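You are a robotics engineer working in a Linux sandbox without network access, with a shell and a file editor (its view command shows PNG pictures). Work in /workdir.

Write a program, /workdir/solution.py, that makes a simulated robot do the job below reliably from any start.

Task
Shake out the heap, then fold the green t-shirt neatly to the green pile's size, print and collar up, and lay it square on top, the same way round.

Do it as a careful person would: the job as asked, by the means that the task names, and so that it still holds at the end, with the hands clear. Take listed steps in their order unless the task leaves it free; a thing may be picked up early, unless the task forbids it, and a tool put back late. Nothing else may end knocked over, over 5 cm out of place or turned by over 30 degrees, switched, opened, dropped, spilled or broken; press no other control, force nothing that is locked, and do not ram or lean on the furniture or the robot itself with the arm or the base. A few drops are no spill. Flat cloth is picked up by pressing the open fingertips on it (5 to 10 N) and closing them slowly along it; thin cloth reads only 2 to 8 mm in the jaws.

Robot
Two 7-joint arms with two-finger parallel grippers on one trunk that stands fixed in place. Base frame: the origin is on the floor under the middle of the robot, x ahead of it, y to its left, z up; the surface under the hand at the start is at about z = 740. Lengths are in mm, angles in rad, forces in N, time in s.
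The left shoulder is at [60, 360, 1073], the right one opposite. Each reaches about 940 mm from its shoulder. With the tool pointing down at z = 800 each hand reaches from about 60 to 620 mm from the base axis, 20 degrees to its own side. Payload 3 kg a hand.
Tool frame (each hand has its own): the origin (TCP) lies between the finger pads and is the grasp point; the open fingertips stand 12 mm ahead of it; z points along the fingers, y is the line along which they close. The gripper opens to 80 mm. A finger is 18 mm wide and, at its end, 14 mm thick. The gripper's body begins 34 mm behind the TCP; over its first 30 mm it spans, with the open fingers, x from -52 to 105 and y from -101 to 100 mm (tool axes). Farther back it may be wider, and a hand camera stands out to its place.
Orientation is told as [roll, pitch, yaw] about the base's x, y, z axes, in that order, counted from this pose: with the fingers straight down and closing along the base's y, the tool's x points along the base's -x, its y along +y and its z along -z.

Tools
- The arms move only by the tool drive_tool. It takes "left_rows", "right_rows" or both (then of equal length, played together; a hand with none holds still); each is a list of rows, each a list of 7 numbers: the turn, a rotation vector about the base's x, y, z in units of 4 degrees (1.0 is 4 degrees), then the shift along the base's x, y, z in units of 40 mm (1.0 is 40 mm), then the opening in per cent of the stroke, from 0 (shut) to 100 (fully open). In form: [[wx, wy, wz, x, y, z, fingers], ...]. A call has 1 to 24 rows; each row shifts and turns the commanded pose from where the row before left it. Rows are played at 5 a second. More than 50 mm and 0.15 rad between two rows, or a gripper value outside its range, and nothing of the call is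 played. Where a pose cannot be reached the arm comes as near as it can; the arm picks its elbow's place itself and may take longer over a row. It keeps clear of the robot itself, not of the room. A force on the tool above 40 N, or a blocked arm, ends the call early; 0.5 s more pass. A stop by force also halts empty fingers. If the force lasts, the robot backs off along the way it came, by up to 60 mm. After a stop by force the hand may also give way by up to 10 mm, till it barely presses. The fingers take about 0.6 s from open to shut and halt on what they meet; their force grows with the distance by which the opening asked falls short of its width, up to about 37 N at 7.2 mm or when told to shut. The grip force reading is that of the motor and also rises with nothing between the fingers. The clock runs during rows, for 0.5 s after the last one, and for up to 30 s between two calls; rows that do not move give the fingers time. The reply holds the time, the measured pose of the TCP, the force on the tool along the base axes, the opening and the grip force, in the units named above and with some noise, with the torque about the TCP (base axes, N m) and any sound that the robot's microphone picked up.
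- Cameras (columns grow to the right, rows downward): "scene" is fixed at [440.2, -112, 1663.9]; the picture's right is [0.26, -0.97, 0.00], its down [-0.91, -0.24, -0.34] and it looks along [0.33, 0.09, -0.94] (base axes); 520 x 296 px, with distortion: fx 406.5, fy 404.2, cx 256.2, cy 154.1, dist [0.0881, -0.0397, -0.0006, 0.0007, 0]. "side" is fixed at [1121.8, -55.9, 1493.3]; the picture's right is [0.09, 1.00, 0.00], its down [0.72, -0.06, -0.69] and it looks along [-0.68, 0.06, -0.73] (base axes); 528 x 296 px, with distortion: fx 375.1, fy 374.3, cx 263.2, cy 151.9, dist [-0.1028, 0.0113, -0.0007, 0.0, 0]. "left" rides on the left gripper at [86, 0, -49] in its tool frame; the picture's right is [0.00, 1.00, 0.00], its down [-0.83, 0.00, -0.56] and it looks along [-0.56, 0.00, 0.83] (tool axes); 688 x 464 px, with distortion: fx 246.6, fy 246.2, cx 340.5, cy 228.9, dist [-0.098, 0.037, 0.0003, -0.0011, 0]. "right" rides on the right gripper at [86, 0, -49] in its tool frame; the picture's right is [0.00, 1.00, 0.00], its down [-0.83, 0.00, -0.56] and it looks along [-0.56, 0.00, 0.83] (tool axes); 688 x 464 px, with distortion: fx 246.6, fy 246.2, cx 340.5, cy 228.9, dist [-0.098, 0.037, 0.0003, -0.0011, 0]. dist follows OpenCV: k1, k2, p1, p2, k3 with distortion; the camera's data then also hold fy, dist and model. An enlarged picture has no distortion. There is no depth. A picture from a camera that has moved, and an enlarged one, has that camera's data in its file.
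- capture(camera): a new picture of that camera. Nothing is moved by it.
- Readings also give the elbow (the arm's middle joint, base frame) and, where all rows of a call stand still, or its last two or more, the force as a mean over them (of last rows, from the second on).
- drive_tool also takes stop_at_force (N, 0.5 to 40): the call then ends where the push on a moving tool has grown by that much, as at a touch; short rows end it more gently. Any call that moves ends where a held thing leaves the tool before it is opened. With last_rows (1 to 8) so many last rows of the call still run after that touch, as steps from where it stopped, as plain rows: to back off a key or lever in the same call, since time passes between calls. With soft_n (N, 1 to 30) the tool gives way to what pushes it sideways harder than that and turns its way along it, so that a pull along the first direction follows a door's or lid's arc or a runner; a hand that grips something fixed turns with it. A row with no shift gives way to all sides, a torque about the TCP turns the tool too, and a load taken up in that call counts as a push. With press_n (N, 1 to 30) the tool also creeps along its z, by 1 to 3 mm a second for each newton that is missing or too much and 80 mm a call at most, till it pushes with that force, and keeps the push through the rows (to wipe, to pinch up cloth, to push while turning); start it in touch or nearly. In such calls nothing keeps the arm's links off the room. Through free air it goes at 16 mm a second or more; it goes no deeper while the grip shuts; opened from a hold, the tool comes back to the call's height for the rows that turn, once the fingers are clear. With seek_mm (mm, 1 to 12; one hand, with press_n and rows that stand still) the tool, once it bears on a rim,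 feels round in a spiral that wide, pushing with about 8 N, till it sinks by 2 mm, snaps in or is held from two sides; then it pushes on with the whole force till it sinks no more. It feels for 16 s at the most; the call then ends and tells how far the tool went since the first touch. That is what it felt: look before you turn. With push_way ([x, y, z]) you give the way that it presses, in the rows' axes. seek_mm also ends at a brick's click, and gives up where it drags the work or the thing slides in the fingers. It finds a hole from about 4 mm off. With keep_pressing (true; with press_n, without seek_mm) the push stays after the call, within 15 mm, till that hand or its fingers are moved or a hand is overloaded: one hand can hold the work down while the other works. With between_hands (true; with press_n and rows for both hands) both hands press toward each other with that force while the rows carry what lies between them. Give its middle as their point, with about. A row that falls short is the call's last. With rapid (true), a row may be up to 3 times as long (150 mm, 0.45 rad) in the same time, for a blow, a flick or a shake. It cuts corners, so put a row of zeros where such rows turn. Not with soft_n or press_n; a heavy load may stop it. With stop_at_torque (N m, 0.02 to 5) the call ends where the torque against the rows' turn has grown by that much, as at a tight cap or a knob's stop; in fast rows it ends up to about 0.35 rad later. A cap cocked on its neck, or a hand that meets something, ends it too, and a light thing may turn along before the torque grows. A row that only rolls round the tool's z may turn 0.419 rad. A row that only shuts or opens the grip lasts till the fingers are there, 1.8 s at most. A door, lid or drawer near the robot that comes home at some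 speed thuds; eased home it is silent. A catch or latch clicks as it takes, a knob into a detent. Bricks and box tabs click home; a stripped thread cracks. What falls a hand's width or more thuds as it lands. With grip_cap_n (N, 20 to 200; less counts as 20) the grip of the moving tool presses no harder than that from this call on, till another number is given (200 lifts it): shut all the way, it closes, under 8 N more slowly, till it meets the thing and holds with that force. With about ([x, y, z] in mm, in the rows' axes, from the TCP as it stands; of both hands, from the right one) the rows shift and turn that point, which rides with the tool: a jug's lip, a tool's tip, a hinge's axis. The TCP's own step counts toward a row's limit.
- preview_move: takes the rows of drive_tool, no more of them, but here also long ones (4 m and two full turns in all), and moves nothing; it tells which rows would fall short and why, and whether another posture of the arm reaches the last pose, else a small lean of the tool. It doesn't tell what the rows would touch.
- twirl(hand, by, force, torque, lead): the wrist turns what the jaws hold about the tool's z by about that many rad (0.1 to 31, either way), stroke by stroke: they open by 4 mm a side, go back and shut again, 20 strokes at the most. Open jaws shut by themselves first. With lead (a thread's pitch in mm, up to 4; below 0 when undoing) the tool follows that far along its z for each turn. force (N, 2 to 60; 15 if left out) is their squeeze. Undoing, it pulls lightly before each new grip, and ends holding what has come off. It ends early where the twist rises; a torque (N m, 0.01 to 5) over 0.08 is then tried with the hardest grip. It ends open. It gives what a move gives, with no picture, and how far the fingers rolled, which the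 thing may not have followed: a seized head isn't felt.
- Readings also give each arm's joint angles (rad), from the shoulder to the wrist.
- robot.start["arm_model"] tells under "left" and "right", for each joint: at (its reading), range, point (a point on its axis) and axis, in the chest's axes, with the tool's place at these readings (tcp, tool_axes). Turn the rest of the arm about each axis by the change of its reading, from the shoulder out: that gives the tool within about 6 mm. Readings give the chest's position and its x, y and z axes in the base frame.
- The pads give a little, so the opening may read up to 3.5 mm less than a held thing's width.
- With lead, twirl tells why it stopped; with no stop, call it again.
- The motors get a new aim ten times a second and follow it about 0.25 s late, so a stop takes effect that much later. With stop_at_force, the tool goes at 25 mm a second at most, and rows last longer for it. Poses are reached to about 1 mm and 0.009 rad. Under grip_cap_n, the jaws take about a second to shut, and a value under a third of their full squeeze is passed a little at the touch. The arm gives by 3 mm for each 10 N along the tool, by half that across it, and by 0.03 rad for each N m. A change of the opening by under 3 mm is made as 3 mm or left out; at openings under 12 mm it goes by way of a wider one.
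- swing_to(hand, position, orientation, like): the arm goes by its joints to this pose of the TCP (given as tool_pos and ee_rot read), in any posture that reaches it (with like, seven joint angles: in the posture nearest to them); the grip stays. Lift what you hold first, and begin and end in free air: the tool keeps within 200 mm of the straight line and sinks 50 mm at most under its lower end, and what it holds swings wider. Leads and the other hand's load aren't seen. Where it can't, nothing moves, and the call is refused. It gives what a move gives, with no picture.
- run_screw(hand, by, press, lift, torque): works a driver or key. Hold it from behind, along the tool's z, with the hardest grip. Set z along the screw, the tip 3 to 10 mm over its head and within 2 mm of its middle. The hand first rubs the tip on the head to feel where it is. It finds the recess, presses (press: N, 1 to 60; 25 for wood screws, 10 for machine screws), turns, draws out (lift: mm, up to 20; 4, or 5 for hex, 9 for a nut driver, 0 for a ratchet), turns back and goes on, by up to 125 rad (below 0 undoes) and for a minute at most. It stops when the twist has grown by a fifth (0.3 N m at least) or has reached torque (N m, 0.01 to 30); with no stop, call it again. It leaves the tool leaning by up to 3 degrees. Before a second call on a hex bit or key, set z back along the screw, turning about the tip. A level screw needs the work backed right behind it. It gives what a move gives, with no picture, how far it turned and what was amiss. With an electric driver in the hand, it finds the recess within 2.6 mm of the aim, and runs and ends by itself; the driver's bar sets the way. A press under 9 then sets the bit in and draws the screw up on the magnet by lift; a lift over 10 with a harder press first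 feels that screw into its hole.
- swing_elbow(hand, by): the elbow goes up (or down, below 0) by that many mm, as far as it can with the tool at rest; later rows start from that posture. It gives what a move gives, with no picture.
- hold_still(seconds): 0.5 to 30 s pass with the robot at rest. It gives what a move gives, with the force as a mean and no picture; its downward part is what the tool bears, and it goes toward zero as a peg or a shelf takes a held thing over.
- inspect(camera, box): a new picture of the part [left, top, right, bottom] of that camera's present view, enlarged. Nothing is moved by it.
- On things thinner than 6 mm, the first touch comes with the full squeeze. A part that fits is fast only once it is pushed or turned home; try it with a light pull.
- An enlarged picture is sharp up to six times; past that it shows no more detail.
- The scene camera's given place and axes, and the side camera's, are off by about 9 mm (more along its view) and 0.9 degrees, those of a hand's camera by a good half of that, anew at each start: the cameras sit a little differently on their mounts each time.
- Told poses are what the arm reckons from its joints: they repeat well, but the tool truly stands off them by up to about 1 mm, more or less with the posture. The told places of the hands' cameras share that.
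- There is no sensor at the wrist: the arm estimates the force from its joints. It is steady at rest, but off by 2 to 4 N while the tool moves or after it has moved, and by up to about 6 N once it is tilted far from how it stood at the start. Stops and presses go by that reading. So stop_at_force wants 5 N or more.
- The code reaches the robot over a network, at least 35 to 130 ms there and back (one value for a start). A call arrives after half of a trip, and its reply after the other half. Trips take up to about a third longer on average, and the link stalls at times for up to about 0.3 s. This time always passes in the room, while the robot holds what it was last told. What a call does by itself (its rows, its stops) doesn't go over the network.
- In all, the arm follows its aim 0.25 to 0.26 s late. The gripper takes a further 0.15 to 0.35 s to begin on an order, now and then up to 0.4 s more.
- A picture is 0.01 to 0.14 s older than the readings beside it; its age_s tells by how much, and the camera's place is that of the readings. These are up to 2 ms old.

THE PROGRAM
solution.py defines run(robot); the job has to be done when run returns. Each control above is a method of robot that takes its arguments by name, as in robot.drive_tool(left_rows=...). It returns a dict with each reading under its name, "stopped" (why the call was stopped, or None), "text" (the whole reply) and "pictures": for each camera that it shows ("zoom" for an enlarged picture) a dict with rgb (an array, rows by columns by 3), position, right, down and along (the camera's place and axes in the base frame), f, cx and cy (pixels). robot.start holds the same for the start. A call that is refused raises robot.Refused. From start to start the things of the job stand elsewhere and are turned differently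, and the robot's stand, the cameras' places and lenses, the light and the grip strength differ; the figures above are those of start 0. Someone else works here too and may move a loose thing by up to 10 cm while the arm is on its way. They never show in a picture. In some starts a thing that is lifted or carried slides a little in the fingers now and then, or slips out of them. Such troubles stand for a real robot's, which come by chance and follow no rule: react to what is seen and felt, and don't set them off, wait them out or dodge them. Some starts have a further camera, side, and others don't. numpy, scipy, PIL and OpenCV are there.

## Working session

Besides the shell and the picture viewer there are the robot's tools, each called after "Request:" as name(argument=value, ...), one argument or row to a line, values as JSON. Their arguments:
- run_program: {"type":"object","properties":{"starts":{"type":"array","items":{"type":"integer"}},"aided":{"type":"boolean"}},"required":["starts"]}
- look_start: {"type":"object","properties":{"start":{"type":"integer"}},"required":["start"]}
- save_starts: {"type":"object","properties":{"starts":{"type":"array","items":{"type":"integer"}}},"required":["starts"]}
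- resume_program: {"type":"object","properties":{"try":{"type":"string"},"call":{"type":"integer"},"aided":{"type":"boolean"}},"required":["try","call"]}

Start 0 reads:
time: 0.0
left_tool_pos: [600.0, 251.7, 1029.1]
left_ee_rot: [0.0, 0.0, 0.0]
left_contact_force: [0.0, 0.0, 0.0]
left_moment: [0.0, 0.0, 0.0]
left_width: 79.9
left_grip_force: 0.0
left_joint angles: [0.115, 0.054, 0.084, 2.115, -0.007, 0.972, 0.202]
left_elbow: [157.1, 342.0, 1383.9]
right_tool_pos: [520.0, -266.4, 1052.7]
right_ee_rot: [-0.002, 0.0, 0.002]
right_contact_force: [0.0, 0.0, 0.0]
right_moment: [0.0, 0.0, 0.0]
right_width: 79.9
right_grip_force: 0.1
right_joint angles: [0.117, -0.211, 0.082, 2.356, 0.019, 0.997, 0.185]
right_elbow: [73.0, -352.2, 1398.9]
chest position: [0.0, -0.1, 1073.0]
chest axes: [[1.0, 0.0, 0.0], [0.0, 1.0, 0.0], [0.0, 0.0, 1.0]]
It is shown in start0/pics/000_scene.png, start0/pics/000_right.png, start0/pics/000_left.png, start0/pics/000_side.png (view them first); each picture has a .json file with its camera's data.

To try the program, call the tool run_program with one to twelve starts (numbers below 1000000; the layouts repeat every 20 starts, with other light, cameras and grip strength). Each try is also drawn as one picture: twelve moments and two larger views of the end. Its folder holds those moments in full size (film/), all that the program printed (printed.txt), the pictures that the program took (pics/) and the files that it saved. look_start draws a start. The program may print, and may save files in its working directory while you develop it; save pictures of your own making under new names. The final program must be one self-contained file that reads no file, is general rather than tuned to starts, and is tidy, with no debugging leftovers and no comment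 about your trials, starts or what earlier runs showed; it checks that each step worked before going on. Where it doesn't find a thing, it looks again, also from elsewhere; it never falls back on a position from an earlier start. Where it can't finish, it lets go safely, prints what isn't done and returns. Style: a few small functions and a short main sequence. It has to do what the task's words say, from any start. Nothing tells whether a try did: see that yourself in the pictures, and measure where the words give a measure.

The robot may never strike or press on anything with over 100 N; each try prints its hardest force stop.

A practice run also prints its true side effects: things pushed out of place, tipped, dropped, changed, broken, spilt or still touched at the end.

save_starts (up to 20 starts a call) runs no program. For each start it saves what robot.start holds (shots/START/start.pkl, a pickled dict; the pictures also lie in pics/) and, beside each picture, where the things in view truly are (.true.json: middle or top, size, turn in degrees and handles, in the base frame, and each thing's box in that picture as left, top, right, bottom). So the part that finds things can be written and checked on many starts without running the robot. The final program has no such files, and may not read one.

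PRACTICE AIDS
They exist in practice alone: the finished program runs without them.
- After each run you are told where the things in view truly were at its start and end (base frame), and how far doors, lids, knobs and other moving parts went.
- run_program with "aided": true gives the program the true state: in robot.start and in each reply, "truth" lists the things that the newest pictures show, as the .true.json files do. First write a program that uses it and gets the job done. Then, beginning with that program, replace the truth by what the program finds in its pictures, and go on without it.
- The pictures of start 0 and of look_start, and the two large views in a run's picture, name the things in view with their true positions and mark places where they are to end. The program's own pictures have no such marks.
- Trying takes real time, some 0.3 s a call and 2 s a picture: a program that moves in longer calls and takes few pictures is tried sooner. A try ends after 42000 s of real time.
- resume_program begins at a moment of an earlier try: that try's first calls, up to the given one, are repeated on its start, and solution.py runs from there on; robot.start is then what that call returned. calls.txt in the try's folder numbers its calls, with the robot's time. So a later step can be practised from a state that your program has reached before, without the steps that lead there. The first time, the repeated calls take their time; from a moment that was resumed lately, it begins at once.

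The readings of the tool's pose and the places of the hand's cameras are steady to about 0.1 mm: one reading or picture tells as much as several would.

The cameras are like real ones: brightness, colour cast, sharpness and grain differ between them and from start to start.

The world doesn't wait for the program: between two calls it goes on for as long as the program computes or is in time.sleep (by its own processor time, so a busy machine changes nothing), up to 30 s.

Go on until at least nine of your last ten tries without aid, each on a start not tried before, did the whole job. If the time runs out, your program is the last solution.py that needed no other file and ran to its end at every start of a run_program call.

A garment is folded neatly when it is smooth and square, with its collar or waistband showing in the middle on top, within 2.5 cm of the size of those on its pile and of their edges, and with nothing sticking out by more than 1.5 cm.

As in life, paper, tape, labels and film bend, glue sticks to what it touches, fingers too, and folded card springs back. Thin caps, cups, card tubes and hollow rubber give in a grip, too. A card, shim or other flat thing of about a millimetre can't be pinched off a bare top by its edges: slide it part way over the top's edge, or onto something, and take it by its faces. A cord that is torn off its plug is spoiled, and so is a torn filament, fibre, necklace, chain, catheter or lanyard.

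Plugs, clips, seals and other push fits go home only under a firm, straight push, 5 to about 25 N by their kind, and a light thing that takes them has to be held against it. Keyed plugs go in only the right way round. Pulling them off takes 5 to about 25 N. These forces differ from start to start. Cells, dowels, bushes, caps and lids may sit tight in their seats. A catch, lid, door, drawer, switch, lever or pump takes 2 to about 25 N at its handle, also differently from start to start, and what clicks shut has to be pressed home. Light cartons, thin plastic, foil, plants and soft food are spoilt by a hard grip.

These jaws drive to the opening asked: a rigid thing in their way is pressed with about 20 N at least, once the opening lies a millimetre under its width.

```bash
cd /workdir; ls -laR . | head -50; cat start0/pics/*.json; nproc; free -g; python3 -c "import cv2, scipy, numpy; print(cv2.__version__, scipy.__version__, numpy.__version__)"; pip list 2>/dev/null
```

```text
.:
total 16
drwxr-xr-x  4 agent agent 4096 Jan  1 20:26 .
drwxr-xr-x 22 root  root  4096 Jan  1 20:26 ..
drwxr-xr-x  2 agent agent 4096 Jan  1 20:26 pics
drwxr-xr-x  3 agent agent 4096 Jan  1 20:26 start0

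./pics:
total 8
drwxr-xr-x 2 agent agent 4096 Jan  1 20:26 .
drwxr-xr-x 4 agent agent 4096 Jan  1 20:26 ..

./start0:
total 12
drwxr-xr-x 3 agent agent 4096 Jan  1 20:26 .
drwxr-xr-x 4 agent agent 4096 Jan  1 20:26 ..
drwxr-xr-x 2 agent agent 4096 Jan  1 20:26 pics

./start0/pics:
total 1212
drwxr-xr-x 2 agent agent   4096 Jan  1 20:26 .
drwxr-xr-x 3 agent agent   4096 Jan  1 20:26 ..
-rw-r--r-- 1 agent agent    270 Jan  1  1970 000_left.json
-rw-r--r-- 1 agent agent 417940 Jan  1  1970 000_left.png
-rw-r--r-- 1 agent agent    273 Jan  1  1970 000_right.json
-rw-r--r-- 1 agent agent 335118 Jan  1  1970 000_right.png
-rw-r--r-- 1 agent agent    275 Jan  1  1970 000_scene.json
-rw-r--r-- 1 agent agent 221489 Jan  1  1970 000_scene.png
-rw-r--r-- 1 agent agent    272 Jan  1  1970 000_side.json
-rw-r--r-- 1 agent agent 232458 Jan  1  1970 000_side.png
{"position": [512.9, 251.3, 1079.1], "right": [0.0003, 1.0, 0.0004], "down": [0.8278, -0.0006, 0.5611], "along": [0.5611, 0.0001, -0.8278], "f": 246.6, "cx": 340.5, "cy": 228.9, "fy": 246.2, "dist": [-0.098, 0.037, 0.0003, -0.0011, 0], "model": "radial", "age_s": 0.078}{"position": [435.0, -265.3, 1101.8], "right": [-0.0019, 1.0, -0.0017], "down": [0.8279, 0.0025, 0.5608], "along": [0.5608, -0.0004, -0.8279], "f": 246.6, "cx": 340.5, "cy": 228.9, "fy": 246.2, "dist": [-0.098, 0.037, 0.0003, -0.0011, 0], "model": "radial", "age_s": 0.075}{"position": [440.2, -112.0, 1663.9], "right": [0.2589, -0.9659, 0.0], "down": [-0.9095, -0.2438, -0.3367], "along": [0.3252, 0.0872, -0.9416], "f": 406.5, "cx": 256.2, "cy": 154.1, "fy": 404.2, "dist": [0.0881, -0.0397, -0.0006, 0.0007, 0], "model": "radial", "age_s": 0.08}{"position": [1121.8, -55.9, 1493.3], "right": [0.0876, 0.9962, 0.0], "down": [0.7241, -0.0637, -0.6868], "along": [-0.6842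, 0.0602, -0.7269], "f": 375.1, "cx": 263.2, "cy": 151.9, "fy": 374.3, "dist": [-0.1028, 0.0113, -0.0007, 0.0, 0], "model": "radial", "age_s": 0.067}2
               total        used        free      shared  buff/cache   available
Mem:               3           0           3           0           0           3
Swap:              0           0           0
4.12.0 1.16.1 2.3.5
```

View /workdir/start0/pics/000_scene.png

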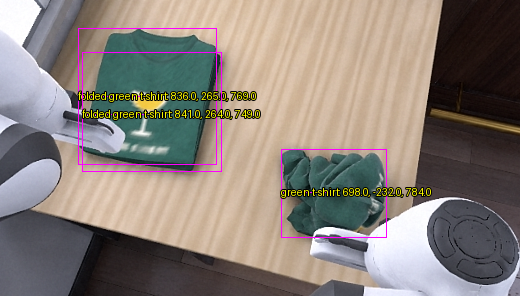

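View /workdir/start0/pics/000_side.png

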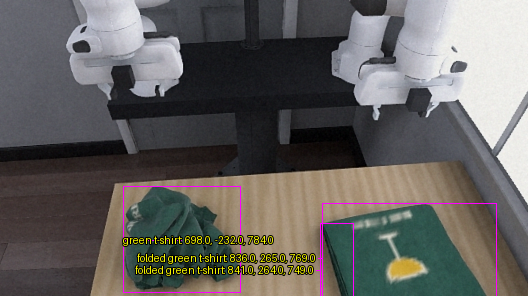

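View /workdir/start0/pics/000_left.png

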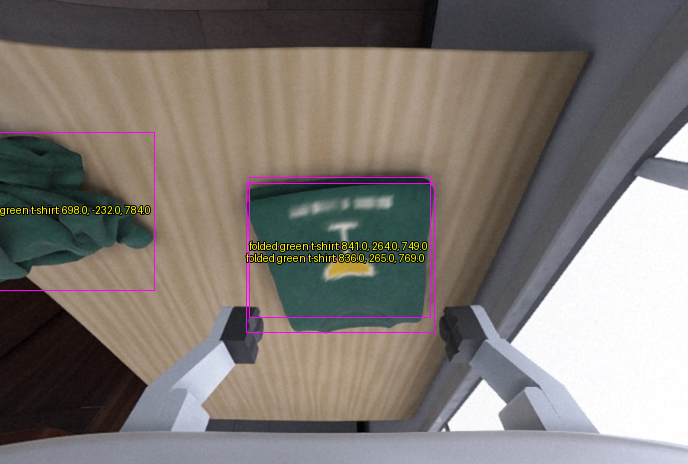

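View /workdir/start0/pics/000_right.png

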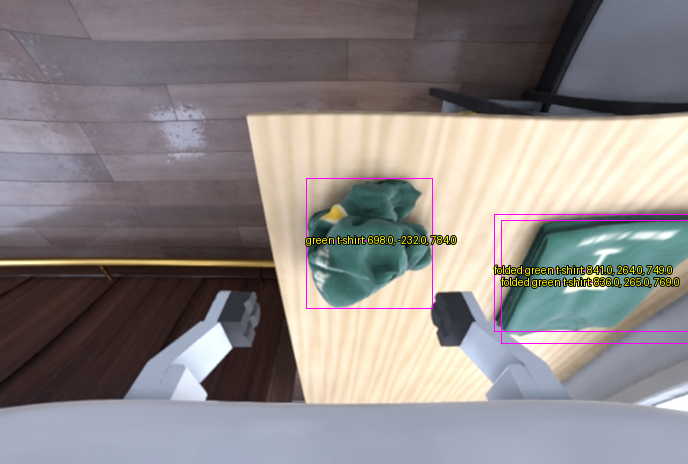

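Request:
save_starts(
  starts=[0,1,2,3,4,5,6,7,8,9,10,11,12,13,14,15,16,17,18,19],
)

```text
shots/0: start.pkl, pics/000_scene.true.json, pics/000_right.true.json, pics/000_left.true.json, pics/000_side.true.json
shots/1: start.pkl, pics/000_scene.true.json, pics/000_right.true.json, pics/000_left.true.json, pics/000_side.true.json
shots/2: start.pkl, pics/000_scene.true.json, pics/000_right.true.json, pics/000_left.true.json, pics/000_side.true.json
shots/3: start.pkl, pics/000_scene.true.json, pics/000_right.true.json, pics/000_left.true.json, pics/000_side.true.json
shots/4: start.pkl, pics/000_scene.true.json, pics/000_right.true.json, pics/000_left.true.json, pics/000_side.true.json
shots/5: start.pkl, pics/000_scene.true.json, pics/000_right.true.json, pics/000_left.true.json, pics/000_side.true.json
shots/6: start.pkl, pics/000_scene.true.json, pics/000_right.true.json, pics/000_left.true.json, pics/000_side.true.json
shots/7: start.pkl, pics/000_scene.true.json, pics/000_right.true.json, pics/000_left.true.json, pics/000_side.true.json
shots/8: start.pkl, pics/000_scene.true.json, pics/000_right.true.json, pics/000_left.true.json, pics/000_side.true.json
shots/9: start.pkl, pics/000_scene.true.json, pics/000_right.true.json, pics/000_left.true.json, pics/000_side.true.json
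shots/10: start.pkl, pics/000_scene.true.json, pics/000_right.true.json, pics/000_left.true.json, pics/000_side.true.json
shots/11: start.pkl, pics/000_scene.true.json, pics/000_right.true.json, pics/000_left.true.json, pics/000_side.true.json
shots/12: start.pkl, pics/000_scene.true.json, pics/000_right.true.json, pics/000_left.true.json, pics/000_side.true.json
shots/13: start.pkl, pics/000_scene.true.json, pics/000_right.true.json, pics/000_left.true.json, pics/000_side.true.json
shots/14: start.pkl, pics/000_scene.true.json, pics/000_right.true.json, pics/000_left.true.json, pics/000_side.true.json
shots/15: start.pkl, pics/000_scene.true.json, pics/000_right.true.json, pics/000_left.true.json, pics/000_side.true.json
shots/16: start.pkl, pics/000_scene.true.json, pics/000_right.true.json, pics/000_left.true.json, pics/000_side.true.json
shots/17: start.pkl, pics/000_scene.true.json, pics/000_right.true.json, pics/000_left.true.json, pics/000_side.true.json
shots/18: start.pkl, pics/000_scene.true.json, pics/000_right.true.json, pics/000_left.true.json, pics/000_side.true.json
shots/19: start.pkl, pics/000_scene.true.json, pics/000_right.true.json, pics/000_left.true.json, pics/000_side.true.json
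```

Request:
look_start(
  start=1,
)

```text
time: 0.0
left_tool_pos: [646.6, 196.6, 1039.1]
left_ee_rot: [0.0, 0.0, 0.0]
left_contact_force: [0.0, 0.0, 0.0]
left_moment: [0.0, 0.0, 0.0]
left_width: 80.0
left_grip_force: 0.0
left_joint angles: [0.185, 0.211, 0.093, 1.88, -0.023, 1.052, 0.286]
left_elbow: [203.1, 326.3, 1364.8]
right_tool_pos: [589.0, -209.9, 1063.0]
right_ee_rot: [0.0, 0.0, 0.0]
right_contact_force: [0.0, 0.0, 0.0]
right_moment: [0.0, 0.0, 0.0]
right_width: 80.0
right_grip_force: 0.0
right_joint angles: [0.202, 0.014, 0.075, 2.073, -0.002, 1.054, 0.278]
right_elbow: [144.0, -337.2, 1388.1]
chest position: [-0.1, 0.1, 1072.9]
chest axes: [[1.0, -0.0002, 0.0], [0.0002, 1.0, 0.0], [0.0, 0.0, 1.0]]
pictures: runs/002_start1/pics/000_scene.png, runs/002_start1/pics/000_right.png, runs/002_start1/pics/000_left.png, runs/002_start1/pics/000_side.png
```

```bash
cd /workdir; cat shots/0/pics/000_scene.true.json; echo; cat shots/0/pics/000_left.true.json; echo; ls shots/0/pics; python3 -c "
import pickle
s=pickle.load(open('shots/0/start.pkl','rb'))
for k,v in s.items():
    if k=='pictures':
        for c,p in v.items(): print(c,{a:(b if a!='rgb' else b.shape) for a,b in p.items()})
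    else: print(k,v)
"
```

```text
{"time_s": 0.0, "things": [{"name": "green t-shirt", "centre": [698.0, -232.0, 784.0], "corners": [[788.0, -303.0, 743.0], [764.0, -88.0, 747.0], [590.0, -161.0, 750.0], [635.0, -308.0, 802.0]], "top_z": 884.0, "own_corners": [[792.0, -225.0, 743.0], [688.0, -251.0, 742.0], [779.0, -107.0, 752.0], [767.0, -292.0, 741.0]], "lies_open": 0.12, "neck": [589.0, -201.0, 744.0], "box": [281, 149, 386, 237]}, {"name": "folded green t-shirt", "centre": [836.0, 265.0, 769.0], "size": [286.0, 372.0, 20.0], "yaw": -83.0, "tilt": 0, "foot_top_z": [760.0, 779.0], "box": [78, 28, 216, 164]}, {"name": "folded green t-shirt", "centre": [841.0, 264.0, 749.0], "size": [286.0, 372.0, 20.0], "yaw": -86.0, "tilt": 0, "foot_top_z": [736.0, 762.0], "box": [82, 52, 221, 171]}]}
{"time_s": 0.0, "things": [{"name": "green t-shirt", "centre": [698.0, -232.0, 784.0], "corners": [[788.0, -303.0, 743.0], [764.0, -88.0, 747.0], [590.0, -161.0, 750.0], [635.0, -308.0, 802.0]], "top_z": 884.0, "own_corners": [[792.0, -225.0, 743.0], [688.0, -251.0, 742.0], [779.0, -107.0, 752.0], [767.0, -292.0, 741.0]], "lies_open": 0.12, "neck": [589.0, -201.0, 744.0], "box": [-38, 132, 154, 290]}, {"name": "folded green t-shirt", "centre": [836.0, 265.0, 769.0], "size": [286.0, 372.0, 20.0], "yaw": -83.0, "tilt": 0, "foot_top_z": [760.0, 779.0], "box": [246, 183, 434, 332]}, {"name": "folded green t-shirt", "centre": [841.0, 264.0, 749.0], "size": [286.0, 372.0, 20.0], "yaw": -86.0, "tilt": 0, "foot_top_z": [736.0, 762.0], "box": [249, 177, 430, 317]}]}
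000_left.json
000_left.png
000_left.true.json
000_right.json
000_right.png
000_right.true.json
000_scene.json
000_scene.png
000_scene.true.json
000_side.json
000_side.png
000_side.true.json
stopped None
text time: 0.0
left_tool_pos: [600.0, 251.7, 1029.1]
left_ee_rot: [0.0, 0.0, 0.0]
left_contact_force: [0.0, 0.0, 0.0]
left_moment: [0.0, 0.0, 0.0]
left_width: 79.9
left_grip_force: 0.0
left_joint angles: [0.115, 0.054, 0.084, 2.115, -0.007, 0.972, 0.202]
left_elbow: [157.1, 342.0, 1383.9]
right_tool_pos: [520.0, -266.4, 1052.7]
right_ee_rot: [-0.002, 0.0, 0.002]
right_contact_force: [0.0, 0.0, 0.0]
right_moment: [0.0, 0.0, 0.0]
right_width: 79.9
right_grip_force: 0.1
right_joint angles: [0.117, -0.211, 0.082, 2.356, 0.019, 0.997, 0.185]
right_elbow: [73.0, -352.2, 1398.9]
chest position: [0.0, -0.1, 1073.0]
chest axes: [[1.0, 0.0, 0.0], [0.0, 1.0, 0.0], [0.0, 0.0, 1.0]]
time 0.0
left_tool_pos [600.0, 251.7, 1029.1]
left_ee_rot [0.0, 0.0, 0.0]
left_contact_force [0.0, 0.0, 0.0]
left_moment [0.0, 0.0, 0.0]
left_width 79.9
left_grip_force 0.0
left_joint angles [0.115, 0.054, 0.084, 2.115, -0.007, 0.972, 0.202]
left_elbow [157.1, 342.0, 1383.9]
right_tool_pos [520.0, -266.4, 1052.7]
right_ee_rot [-0.002, 0.0, 0.002]
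right_contact_force [0.0, 0.0, 0.0]
right_moment [0.0, 0.0, 0.0]
right_width 79.9
right_grip_force 0.1
right_joint angles [0.117, -0.211, 0.082, 2.356, 0.019, 0.997, 0.185]
right_elbow [73.0, -352.2, 1398.9]
chest position [0.0, -0.1, 1073.0]
chest axes [[1.0, 0.0, 0.0], [0.0, 1.0, 0.0], [0.0, 0.0, 1.0]]
scene {'position': array([ 440.2, -112. , 1663.9]), 'right': array([ 0.2589, -0.9659,  0.    ]), 'down': array([-0.9095, -0.2438, -0.3367]), 'along': array([ 0.3252,  0.0872, -0.9416]), 'f': 406.5, 'cx': 256.2, 'cy': 154.1, 'fy': 404.2, 'dist': array([ 0.0881, -0.0397, -0.0006,  0.0007,  0.    ]), 'model': 'radial', 'age_s': 0.08, 'rgb': (296, 520, 3)}
right {'position': array([ 435. , -265.3, 1101.8]), 'right': array([-0.0019,  1.    , -0.0017]), 'down': array([0.8279, 0.0025, 0.5608]), 'along': array([ 5.608e-01, -4.000e-04, -8.279e-01]), 'f': 246.6, 'cx': 340.5, 'cy': 228.9, 'fy': 246.2, 'dist': array([-0.098 ,  0.037 ,  0.0003, -0.0011,  0.    ]), 'model': 'radial', 'age_s': 0.075, 'rgb': (464, 688, 3)}
left {'position': array([ 512.9,  251.3, 1079.1]), 'right': array([3.e-04, 1.e+00, 4.e-04]), 'down': array([ 8.278e-01, -6.000e-04,  5.611e-01]), 'along': array([ 5.611e-01,  1.000e-04, -8.278e-01]), 'f': 246.6, 'cx': 340.5, 'cy': 228.9, 'fy': 246.2, 'dist': array([-0.098 ,  0.037 ,  0.0003, -0.0011,  0.    ]), 'model': 'radial', 'age_s': 0.078, 'rgb': (464, 688, 3)}
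side {'position': array([1121.8,  -55.9, 1493.3]), 'right': array([0.0876, 0.9962, 0.    ]), 'down': array([ 0.7241, -0.0637, -0.6868]), 'along': array([-0.6842,  0.0602, -0.7269]), 'f': 375.1, 'cx': 263.2, 'cy': 151.9, 'fy': 374.3, 'dist': array([-0.1028,  0.0113, -0.0007,  0.    ,  0.    ]), 'model': 'radial', 'age_s': 0.067, 'rgb': (296, 528, 3)}
arm_model {'left': {'at': [0.11449, 0.05341, 0.08465, 2.11604, -0.00628, 0.9725, 0.20193], 'range': [[-2.86234, 2.86234], [-1.72788, 1.72788], [-2.86234, 2.86234], [0.10472, 3.03687], [-2.86234, 2.86234], [-0.57596, 3.12414], [-3.64774, 2.07694]], 'point': [[60.0, 360.0, 0.0], [60.0, 360.0, 0.0], [76.7, 358.1, 315.6], [157.5, 341.8, 311.2], [513.9, 269.3, 163.1], [513.9, 269.3, 163.1], [600.2, 251.6, 56.0]], 'axis': [[0.0, 0.0, -1.0], [0.1142, 0.9935, 0.0], [-0.053, 0.0061, -0.9986], [0.1976, 0.9803, -0.0045], [-0.8095, 0.1658, 0.5632], [0.2011, 0.9796, 0.0007], [-0.0001, -0.0007, 1.0]], 'slides': [False, False, False, False, False, False, False], 'tcp': [600.2, 251.7, -44.0], 'tool_axes': [[-1.0, 0.0004, -0.0001], [0.0004, 1.0, 0.0007], [0.0001, 0.0007, -1.0]]}, 'right': {'at': [0.11694, -0.21171, 0.08133, 2.35654, 0.0192, 0.99693, 0.18448], 'range': [[-2.86234, 2.86234], [-1.72788, 1.72788], [-2.86234, 2.86234], [0.10472, 3.03687], [-2.86234, 2.86234], [-0.57596, 3.12414], [-3.64774, 2.07694]], 'point': [[60.0, -360.0, 0.0], [60.0, -360.0, 0.0], [-5.9, -367.7, 308.9], [73.1, -351.7, 326.2], [433.7, -282.3, 186.7], [433.7, -282.3, 186.7], [520.1, -266.2, 79.7]], 'axis': [[0.0, 0.0, 1.0], [-0.1167, 0.9932, 0.0], [-0.2086, -0.0245, 0.9777], [-0.1953, 0.9806, -0.0171], [0.825, 0.1548, -0.5435], [-0.1851, 0.9827, -0.001], [-0.0005, -0.0011, -1.0]], 'slides': [False, False, False, False, False, False, False], 'tcp': [520.1, -266.3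, -20.3], 'tool_axes': [[-1.0, -0.0017, 0.0005], [-0.0017, 1.0, -0.0011], [-0.0005, -0.0011, -1.0]]}}
```

```bash
cd /workdir; mkdir -p dev; cat > dev/mont.py <<'E'
import pickle, numpy as np, cv2, json, glob
for cam in ['scene','side','left','right']:
    ims=[]
    for i in range(20):
        s=pickle.load(open(f'shots/{i}/start.pkl','rb'))
        p=s['pictures'].get(cam)
        im=np.zeros((270,480,3),np.uint8) if p is None else cv2.resize(p['rgb'],(480,270),interpolation=cv2.INTER_AREA)
        im=im.copy();cv2.putText(im,str(i),(5,25),0,0.9,(255,0,0),2)
        ims.append(im)
    M=np.vstack([np.hstack(ims[r*4:r*4+4]) for r in range(5)])
    cv2.imwrite(f'dev/m_{cam}.png',M[...,::-1])
for i in range(20):
    s=pickle.load(open(f'shots/{i}/start.pkl','rb'))
    p=s['pictures']['scene']
    print(i,list(s['pictures']),p['rgb'].shape,p['position'],p['along'],p['f'],s['left_tool_pos'],s['right_tool_pos'],s['chest position'])
    seen={}
    for f in glob.glob(f'shots/{i}/pics/*.true.json'):
        t=json.load(open(f))
        for o in (t if isinstance(t,list) else t['things']):
            seen[json.dumps({k:v for k,v in o.items() if k!='box'})]=1
    for k in seen: print('    ',k)
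E
python3 dev/mont.py
```

```text
0 ['scene', 'right', 'left', 'side'] (296, 520, 3) [ 440.2 -112.  1663.9] [ 0.3252  0.0872 -0.9416] 406.5 [600.0, 251.7, 1029.1] [520.0, -266.4, 1052.7] [0.0, -0.1, 1073.0]
     {"name": "green t-shirt", "centre": [698.0, -232.0, 784.0], "corners": [[788.0, -303.0, 743.0], [764.0, -88.0, 747.0], [590.0, -161.0, 750.0], [635.0, -308.0, 802.0]], "top_z": 884.0, "own_corners": [[792.0, -225.0, 743.0], [688.0, -251.0, 742.0], [779.0, -107.0, 752.0], [767.0, -292.0, 741.0]], "lies_open": 0.12, "neck": [589.0, -201.0, 744.0]}
     {"name": "folded green t-shirt", "centre": [836.0, 265.0, 769.0], "size": [286.0, 372.0, 20.0], "yaw": -83.0, "tilt": 0, "foot_top_z": [760.0, 779.0]}
     {"name": "folded green t-shirt", "centre": [841.0, 264.0, 749.0], "size": [286.0, 372.0, 20.0], "yaw": -86.0, "tilt": 0, "foot_top_z": [736.0, 762.0]}
1 ['scene', 'right', 'left', 'side'] (296, 520, 3) [ 570.4 -265.3 1640.5] [ 0.0551  0.2813 -0.958 ] 406.5 [646.6, 196.6, 1039.1] [589.0, -209.9, 1063.0] [-0.1, 0.1, 1072.9]
     {"name": "green t-shirt", "centre": [698.0, -233.0, 784.0], "corners": [[788.0, -304.0, 743.0], [764.0, -88.0, 747.0], [590.0, -161.0, 750.0], [635.0, -308.0, 802.0]], "top_z": 884.0, "own_corners": [[792.0, -225.0, 743.0], [688.0, -251.0, 742.0], [779.0, -108.0, 752.0], [767.0, -292.0, 741.0]], "lies_open": 0.12, "neck": [589.0, -201.0, 744.0]}
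     {"name": "folded green t-shirt", "centre": [781.0, 319.0, 769.0], "size": [286.0, 372.0, 20.0], "yaw": -96.0, "tilt": 0, "foot_top_z": [760.0, 779.0]}
     {"name": "folded green t-shirt", "centre": [785.0, 306.0, 749.0], "size": [286.0, 372.0, 20.0], "yaw": -98.0, "tilt": 0, "foot_top_z": [736.0, 762.0]}
2 ['scene', 'right', 'left', 'side'] (296, 520, 3) [ 823.5  -32.1 1675.7] [-0.2728 -0.0965 -0.9572] 406.5 [560.7, 264.9, 1090.3] [553.7, -256.4, 1109.1] [0.1, -0.1, 1073.0]
     {"name": "green t-shirt", "centre": [698.0, -233.0, 784.0], "corners": [[788.0, -304.0, 743.0], [764.0, -88.0, 747.0], [590.0, -161.0, 750.0], [635.0, -308.0, 802.0]], "top_z": 884.0, "own_corners": [[792.0, -225.0, 743.0], [688.0, -251.0, 742.0], [779.0, -108.0, 752.0], [767.0, -292.0, 741.0]], "lies_open": 0.12, "neck": [589.0, -201.0, 744.0]}
     {"name": "folded green t-shirt", "centre": [768.0, 250.0, 769.0], "size": [286.0, 372.0, 20.0], "yaw": -72.0, "tilt": 0, "foot_top_z": [760.0, 779.0]}
     {"name": "folded green t-shirt", "centre": [772.0, 243.0, 749.0], "size": [286.0, 372.0, 20.0], "yaw": -75.0, "tilt": 0, "foot_top_z": [736.0, 762.0]}
3 ['scene', 'right', 'left', 'side'] (296, 520, 3) [ 992.7 -189.4 1959.8] [-0.3309  0.1827 -0.9258] 406.5 [556.3, 243.2, 1048.9] [624.0, -297.1, 1070.8] [-0.0, -0.1, 1073.0]
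     {"name": "green t-shirt", "centre": [698.0, -233.0, 784.0], "corners": [[788.0, -304.0, 743.0], [764.0, -88.0, 747.0], [590.0, -161.0, 750.0], [635.0, -308.0, 802.0]], "top_z": 884.0, "own_corners": [[792.0, -225.0, 743.0], [688.0, -251.0, 742.0], [779.0, -108.0, 752.0], [767.0, -292.0, 741.0]], "lies_open": 0.12, "neck": [589.0, -201.0, 744.0]}
     {"name": "folded green t-shirt", "centre": [804.0, 323.0, 769.0], "size": [286.0, 372.0, 20.0], "yaw": -96.0, "tilt": 0, "foot_top_z": [760.0, 779.0]}
     {"name": "folded green t-shirt", "centre": [808.0, 310.0, 749.0], "size": [286.0, 372.0, 20.0], "yaw": -99.0, "tilt": 0, "foot_top_z": [736.0, 762.0]}
4 ['scene', 'right', 'left', 'side'] (296, 520, 3) [ 366.7   -9.6 1615. ] [ 0.4082 -0.0789 -0.9095] 406.5 [503.6, 169.4, 1071.5] [588.0, -252.3, 1074.7] [0.1, 0.0, 1072.9]
     {"name": "green t-shirt", "centre": [682.0, -188.0, 784.0], "corners": [[790.0, -259.0, 750.0], [745.0, -112.0, 801.0], [592.0, -117.0, 743.0], [616.0, -332.0, 747.0]], "top_z": 884.0, "own_corners": [[588.0, -195.0, 743.0], [692.0, -169.0, 742.0], [601.0, -313.0, 752.0], [613.0, -128.0, 741.0]], "lies_open": 0.12, "neck": [791.0, -219.0, 744.0]}
     {"name": "folded green t-shirt", "centre": [788.0, 292.0, 769.0], "size": [286.0, 372.0, 20.0], "yaw": -103.0, "tilt": 0, "foot_top_z": [760.0, 779.0]}
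     {"name": "folded green t-shirt", "centre": [789.0, 286.0, 749.0], "size": [286.0, 372.0, 20.0], "yaw": -105.0, "tilt": 0, "foot_top_z": [736.0, 762.0]}
5 ['scene', 'right', 'left', 'side'] (296, 520, 3) [ 851.8  -82.9 1663. ] [-0.3432  0.0263 -0.9389] 406.5 [506.5, 223.0, 1040.7] [576.5, -289.5, 1118.0] [-0.0, 0.1, 1073.0]
     {"name": "green t-shirt", "centre": [698.0, -233.0, 784.0], "corners": [[788.0, -304.0, 743.0], [764.0, -88.0, 747.0], [590.0, -161.0, 750.0], [635.0, -308.0, 802.0]], "top_z": 884.0, "own_corners": [[792.0, -225.0, 743.0], [688.0, -251.0, 742.0], [779.0, -108.0, 752.0], [767.0, -292.0, 741.0]], "lies_open": 0.12, "neck": [589.0, -201.0, 744.0]}
     {"name": "folded green t-shirt", "centre": [841.0, 276.0, 769.0], "size": [286.0, 372.0, 20.0], "yaw": -107.0, "tilt": 0, "foot_top_z": [760.0, 779.0]}
     {"name": "folded green t-shirt", "centre": [841.0, 276.0, 749.0], "size": [286.0, 372.0, 20.0], "yaw": -109.0, "tilt": 0, "foot_top_z": [736.0, 762.0]}
6 ['scene', 'right', 'left', 'side'] (296, 520, 3) [ 872.   -12.4 1676. ] [-0.3472  0.0479 -0.9366] 406.5 [559.7, 285.4, 1084.4] [545.7, -209.2, 1099.2] [0.1, -0.1, 1072.9]
     {"name": "green t-shirt", "centre": [698.0, -233.0, 784.0], "corners": [[788.0, -304.0, 743.0], [764.0, -88.0, 747.0], [590.0, -161.0, 750.0], [635.0, -308.0, 802.0]], "top_z": 884.0, "own_corners": [[792.0, -225.0, 743.0], [688.0, -251.0, 742.0], [779.0, -108.0, 752.0], [767.0, -292.0, 741.0]], "lies_open": 0.12, "neck": [589.0, -201.0, 744.0]}
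     {"name": "folded green t-shirt", "centre": [787.0, 329.0, 769.0], "size": [286.0, 372.0, 20.0], "yaw": -93.0, "tilt": 0, "foot_top_z": [760.0, 779.0]}
     {"name": "folded green t-shirt", "centre": [792.0, 316.0, 749.0], "size": [286.0, 372.0, 20.0], "yaw": -96.0, "tilt": 0, "foot_top_z": [736.0, 762.0]}
7 ['scene', 'right', 'left', 'side'] (296, 520, 3) [ 711.1  -80.8 1648.2] [-0.1083  0.1192 -0.9869] 406.5 [603.7, 207.8, 1019.9] [568.5, -263.2, 1052.4] [-0.1, 0.1, 1073.1]
     {"name": "green t-shirt", "centre": [682.0, -188.0, 784.0], "corners": [[790.0, -259.0, 750.0], [745.0, -112.0, 801.0], [592.0, -117.0, 743.0], [616.0, -332.0, 747.0]], "top_z": 884.0, "own_corners": [[588.0, -195.0, 743.0], [692.0, -169.0, 742.0], [601.0, -313.0, 752.0], [613.0, -128.0, 741.0]], "lies_open": 0.12, "neck": [791.0, -219.0, 744.0]}
     {"name": "folded green t-shirt", "centre": [809.0, 295.0, 769.0], "size": [286.0, 372.0, 20.0], "yaw": -93.0, "tilt": 0, "foot_top_z": [760.0, 779.0]}
     {"name": "folded green t-shirt", "centre": [814.0, 283.0, 749.0], "size": [286.0, 372.0, 20.0], "yaw": -96.0, "tilt": 0, "foot_top_z": [736.0, 762.0]}
8 ['scene', 'right', 'left', 'side'] (296, 520, 3) [ 818.   150.9 1630.3] [-0.3076 -0.2997 -0.9031] 406.5 [521.2, 184.8, 1120.7] [505.5, -200.8, 1061.0] [-0.1, -0.0, 1073.1]
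     {"name": "green t-shirt", "centre": [698.0, -233.0, 784.0], "corners": [[788.0, -304.0, 743.0], [764.0, -88.0, 747.0], [590.0, -161.0, 750.0], [635.0, -308.0, 802.0]], "top_z": 884.0, "own_corners": [[792.0, -225.0, 743.0], [688.0, -251.0, 742.0], [779.0, -108.0, 752.0], [767.0, -292.0, 741.0]], "lies_open": 0.12, "neck": [589.0, -201.0, 744.0]}
     {"name": "folded green t-shirt", "centre": [740.0, 298.0, 769.0], "size": [286.0, 372.0, 20.0], "yaw": -91.0, "tilt": 0, "foot_top_z": [760.0, 779.0]}
     {"name": "folded green t-shirt", "centre": [746.0, 289.0, 749.0], "size": [286.0, 372.0, 20.0], "yaw": -93.0, "tilt": 0, "foot_top_z": [736.0, 762.0]}
9 ['scene', 'right', 'left', 'side'] (296, 520, 3) [ 873.7   52.2 1683.3] [-0.3457  0.0195 -0.9381] 406.5 [549.9, 250.3, 1115.8] [610.7, -324.8, 1106.7] [-0.0, 0.2, 1073.0]
     {"name": "green t-shirt", "centre": [682.0, -188.0, 784.0], "corners": [[790.0, -259.0, 750.0], [745.0, -112.0, 801.0], [592.0, -117.0, 743.0], [616.0, -332.0, 747.0]], "top_z": 884.0, "own_corners": [[588.0, -195.0, 743.0], [692.0, -169.0, 742.0], [601.0, -313.0, 752.0], [613.0, -128.0, 741.0]], "lies_open": 0.12, "neck": [791.0, -219.0, 744.0]}
     {"name": "folded green t-shirt", "centre": [735.0, 323.0, 769.0], "size": [286.0, 372.0, 20.0], "yaw": -97.0, "tilt": 0, "foot_top_z": [760.0, 779.0]}
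     {"name": "folded green t-shirt", "centre": [738.0, 312.0, 749.0], "size": [286.0, 372.0, 20.0], "yaw": -100.0, "tilt": 0, "foot_top_z": [736.0, 762.0]}
10 ['scene', 'right', 'left', 'side'] (296, 520, 3) [ 529.7   25.3 1692. ] [ 0.1254 -0.1171 -0.9852] 406.5 [565.3, 271.1, 1017.8] [612.9, -275.3, 1065.4] [0.0, 0.2, 1073.1]
     {"name": "green t-shirt", "centre": [698.0, -233.0, 784.0], "corners": [[788.0, -304.0, 743.0], [764.0, -88.0, 747.0], [590.0, -161.0, 750.0], [635.0, -308.0, 802.0]], "top_z": 884.0, "own_corners": [[792.0, -225.0, 743.0], [688.0, -251.0, 742.0], [779.0, -108.0, 752.0], [767.0, -292.0, 741.0]], "lies_open": 0.12, "neck": [589.0, -201.0, 744.0]}
     {"name": "folded green t-shirt", "centre": [742.0, 262.0, 769.0], "size": [286.0, 372.0, 20.0], "yaw": -80.0, "tilt": 0, "foot_top_z": [760.0, 779.0]}
     {"name": "folded green t-shirt", "centre": [747.0, 264.0, 749.0], "size": [286.0, 372.0, 20.0], "yaw": -83.0, "tilt": 0, "foot_top_z": [736.0, 762.0]}
11 ['scene', 'right', 'left', 'side'] (296, 520, 3) [ 780.4  -16.5 1639.5] [-0.2574  0.017  -0.9662] 406.5 [502.6, 179.1, 1062.9] [507.0, -166.9, 1076.0] [-0.1, -0.0, 1072.9]
     {"name": "green t-shirt", "centre": [682.0, -187.0, 784.0], "corners": [[790.0, -259.0, 750.0], [745.0, -112.0, 801.0], [592.0, -117.0, 743.0], [616.0, -332.0, 747.0]], "top_z": 884.0, "own_corners": [[588.0, -195.0, 743.0], [692.0, -169.0, 742.0], [601.0, -313.0, 752.0], [613.0, -128.0, 741.0]], "lies_open": 0.12, "neck": [791.0, -219.0, 744.0]}
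     {"name": "folded green t-shirt", "centre": [781.0, 270.0, 769.0], "size": [286.0, 372.0, 20.0], "yaw": -109.0, "tilt": 0, "foot_top_z": [760.0, 779.0]}
     {"name": "folded green t-shirt", "centre": [780.0, 271.0, 749.0], "size": [286.0, 372.0, 20.0], "yaw": -112.0, "tilt": 0, "foot_top_z": [736.0, 762.0]}
12 ['scene', 'right', 'left', 'side'] (296, 520, 3) [ 801.5  -27.5 1669.4] [-0.297  -0.0227 -0.9546] 406.5 [480.4, 180.8, 1028.1] [479.8, -262.0, 1106.2] [-0.0, -0.0, 1073.0]
     {"name": "green t-shirt", "centre": [698.0, -233.0, 784.0], "corners": [[788.0, -304.0, 743.0], [764.0, -88.0, 747.0], [590.0, -161.0, 750.0], [635.0, -308.0, 802.0]], "top_z": 884.0, "own_corners": [[792.0, -225.0, 743.0], [688.0, -251.0, 742.0], [779.0, -108.0, 752.0], [767.0, -292.0, 741.0]], "lies_open": 0.12, "neck": [589.0, -201.0, 744.0]}
     {"name": "folded green t-shirt", "centre": [738.0, 303.0, 769.0], "size": [286.0, 372.0, 20.0], "yaw": -73.0, "tilt": 0, "foot_top_z": [760.0, 779.0]}
     {"name": "folded green t-shirt", "centre": [742.0, 297.0, 749.0], "size": [286.0, 372.0, 20.0], "yaw": -76.0, "tilt": 0, "foot_top_z": [736.0, 762.0]}
13 ['scene', 'right', 'left', 'side'] (296, 520, 3) [ 506.4  102.  1681.6] [ 0.1886 -0.1603 -0.9689] 406.5 [615.4, 292.8, 1027.5] [554.5, -234.4, 1078.7] [-0.0, 0.1, 1072.9]
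     {"name": "green t-shirt", "centre": [682.0, -187.0, 784.0], "corners": [[790.0, -259.0, 750.0], [745.0, -112.0, 801.0], [592.0, -117.0, 743.0], [616.0, -332.0, 747.0]], "top_z": 884.0, "own_corners": [[588.0, -195.0, 743.0], [692.0, -169.0, 742.0], [601.0, -313.0, 752.0], [613.0, -128.0, 741.0]], "lies_open": 0.12, "neck": [791.0, -219.0, 744.0]}
     {"name": "folded green t-shirt", "centre": [820.0, 330.0, 769.0], "size": [286.0, 372.0, 20.0], "yaw": -79.0, "tilt": 0, "foot_top_z": [760.0, 779.0]}
     {"name": "folded green t-shirt", "centre": [825.0, 330.0, 749.0], "size": [286.0, 372.0, 20.0], "yaw": -82.0, "tilt": 0, "foot_top_z": [736.0, 762.0]}
14 ['scene', 'right', 'left', 'side'] (296, 520, 3) [ 585.5  -50.9 1699.6] [ 0.1053  0.0231 -0.9942] 406.5 [493.7, 240.0, 1089.5] [595.1, -206.1, 1076.5] [0.0, -0.1, 1072.8]
     {"name": "green t-shirt", "centre": [698.0, -233.0, 784.0], "corners": [[788.0, -304.0, 743.0], [764.0, -88.0, 747.0], [590.0, -161.0, 750.0], [635.0, -308.0, 802.0]], "top_z": 884.0, "own_corners": [[792.0, -225.0, 743.0], [688.0, -251.0, 742.0], [779.0, -108.0, 752.0], [767.0, -292.0, 741.0]], "lies_open": 0.12, "neck": [589.0, -201.0, 744.0]}
     {"name": "folded green t-shirt", "centre": [723.0, 273.0, 769.0], "size": [286.0, 372.0, 20.0], "yaw": -82.0, "tilt": 0, "foot_top_z": [760.0, 779.0]}
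     {"name": "folded green t-shirt", "centre": [727.0, 274.0, 749.0], "size": [286.0, 372.0, 20.0], "yaw": -84.0, "tilt": 0, "foot_top_z": [736.0, 762.0]}
15 ['scene', 'right', 'left', 'side'] (296, 520, 3) [ 436.6   34.9 1674.7] [ 0.2758 -0.1094 -0.955 ] 406.5 [626.1, 307.2, 1112.4] [503.7, -211.0, 1027.1] [-0.1, -0.1, 1072.7]
     {"name": "green t-shirt", "centre": [682.0, -188.0, 784.0], "corners": [[790.0, -259.0, 750.0], [745.0, -112.0, 801.0], [592.0, -117.0, 743.0], [616.0, -332.0, 747.0]], "top_z": 884.0, "own_corners": [[588.0, -195.0, 743.0], [692.0, -169.0, 742.0], [601.0, -313.0, 752.0], [613.0, -128.0, 741.0]], "lies_open": 0.12, "neck": [791.0, -219.0, 744.0]}
     {"name": "folded green t-shirt", "centre": [765.0, 330.0, 769.0], "size": [286.0, 372.0, 20.0], "yaw": -75.0, "tilt": 0, "foot_top_z": [760.0, 779.0]}
     {"name": "folded green t-shirt", "centre": [770.0, 326.0, 749.0], "size": [286.0, 372.0, 20.0], "yaw": -78.0, "tilt": 0, "foot_top_z": [736.0, 762.0]}
16 ['scene', 'right', 'left', 'side'] (296, 520, 3) [ 848.   -31.1 1655.7] [-0.3265 -0.0305 -0.9447] 406.5 [474.8, 205.9, 1040.9] [552.6, -300.8, 1101.2] [-0.2, -0.2, 1073.0]
     {"name": "green t-shirt", "centre": [682.0, -187.0, 784.0], "corners": [[790.0, -259.0, 750.0], [745.0, -112.0, 801.0], [592.0, -117.0, 743.0], [616.0, -332.0, 747.0]], "top_z": 884.0, "own_corners": [[588.0, -195.0, 743.0], [692.0, -169.0, 742.0], [601.0, -313.0, 752.0], [613.0, -128.0, 741.0]], "lies_open": 0.12, "neck": [791.0, -219.0, 744.0]}
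17 ['scene', 'right', 'left', 'side'] (296, 520, 3) [ 520.4 -197.1 1665.9] [ 0.125   0.2505 -0.96  ] 406.5 [646.9, 248.8, 1028.3] [600.1, -301.3, 1066.2] [0.1, 0.0, 1072.8]
     {"name": "green t-shirt", "centre": [682.0, -188.0, 784.0], "corners": [[790.0, -259.0, 750.0], [745.0, -112.0, 801.0], [592.0, -117.0, 743.0], [616.0, -332.0, 747.0]], "top_z": 884.0, "own_corners": [[588.0, -195.0, 743.0], [692.0, -169.0, 742.0], [601.0, -313.0, 752.0], [613.0, -128.0, 741.0]], "lies_open": 0.12, "neck": [791.0, -219.0, 744.0]}
     {"name": "folded green t-shirt", "centre": [782.0, 291.0, 769.0], "size": [286.0, 372.0, 20.0], "yaw": -92.0, "tilt": 0, "foot_top_z": [760.0, 779.0]}
     {"name": "folded green t-shirt", "centre": [787.0, 280.0, 749.0], "size": [286.0, 372.0, 20.0], "yaw": -95.0, "tilt": 0, "foot_top_z": [736.0, 762.0]}
18 ['scene', 'right', 'left', 'side'] (296, 520, 3) [ 868.7   86.2 1668.3] [-0.3635 -0.0674 -0.9291] 406.5 [588.8, 292.2, 1081.7] [537.1, -256.3, 1086.0] [-0.1, 0.0, 1073.0]
     {"name": "green t-shirt", "centre": [698.0, -233.0, 784.0], "corners": [[788.0, -304.0, 743.0], [764.0, -88.0, 747.0], [590.0, -161.0, 750.0], [635.0, -308.0, 802.0]], "top_z": 884.0, "own_corners": [[792.0, -225.0, 743.0], [688.0, -251.0, 742.0], [779.0, -108.0, 752.0], [767.0, -292.0, 741.0]], "lies_open": 0.12, "neck": [589.0, -201.0, 744.0]}
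     {"name": "folded green t-shirt", "centre": [784.0, 341.0, 769.0], "size": [286.0, 372.0, 20.0], "yaw": -97.0, "tilt": 0, "foot_top_z": [760.0, 779.0]}
     {"name": "folded green t-shirt", "centre": [787.0, 329.0, 749.0], "size": [286.0, 372.0, 20.0], "yaw": -100.0, "tilt": 0, "foot_top_z": [736.0, 762.0]}
19 ['scene', 'right', 'left', 'side'] (296, 520, 3) [ 738.6  -23.8 1706.2] [-0.1437 -0.054  -0.9881] 406.5 [502.6, 242.1, 1118.8] [601.1, -257.3, 1094.1] [0.0, 0.0, 1072.8]
     {"name": "green t-shirt", "centre": [698.0, -233.0, 784.0], "corners": [[788.0, -304.0, 743.0], [764.0, -88.0, 747.0], [590.0, -161.0, 750.0], [635.0, -308.0, 802.0]], "top_z": 884.0, "own_corners": [[792.0, -225.0, 743.0], [688.0, -251.0, 742.0], [779.0, -108.0, 752.0], [767.0, -292.0, 741.0]], "lies_open": 0.12, "neck": [589.0, -201.0, 744.0]}
     {"name": "folded green t-shirt", "centre": [710.0, 288.0, 769.0], "size": [286.0, 372.0, 20.0], "yaw": -89.0, "tilt": 0, "foot_top_z": [760.0, 779.0]}
     {"name": "folded green t-shirt", "centre": [716.0, 281.0, 749.0], "size": [286.0, 372.0, 20.0], "yaw": -92.0, "tilt": 0, "foot_top_z": [736.0, 762.0]}
```

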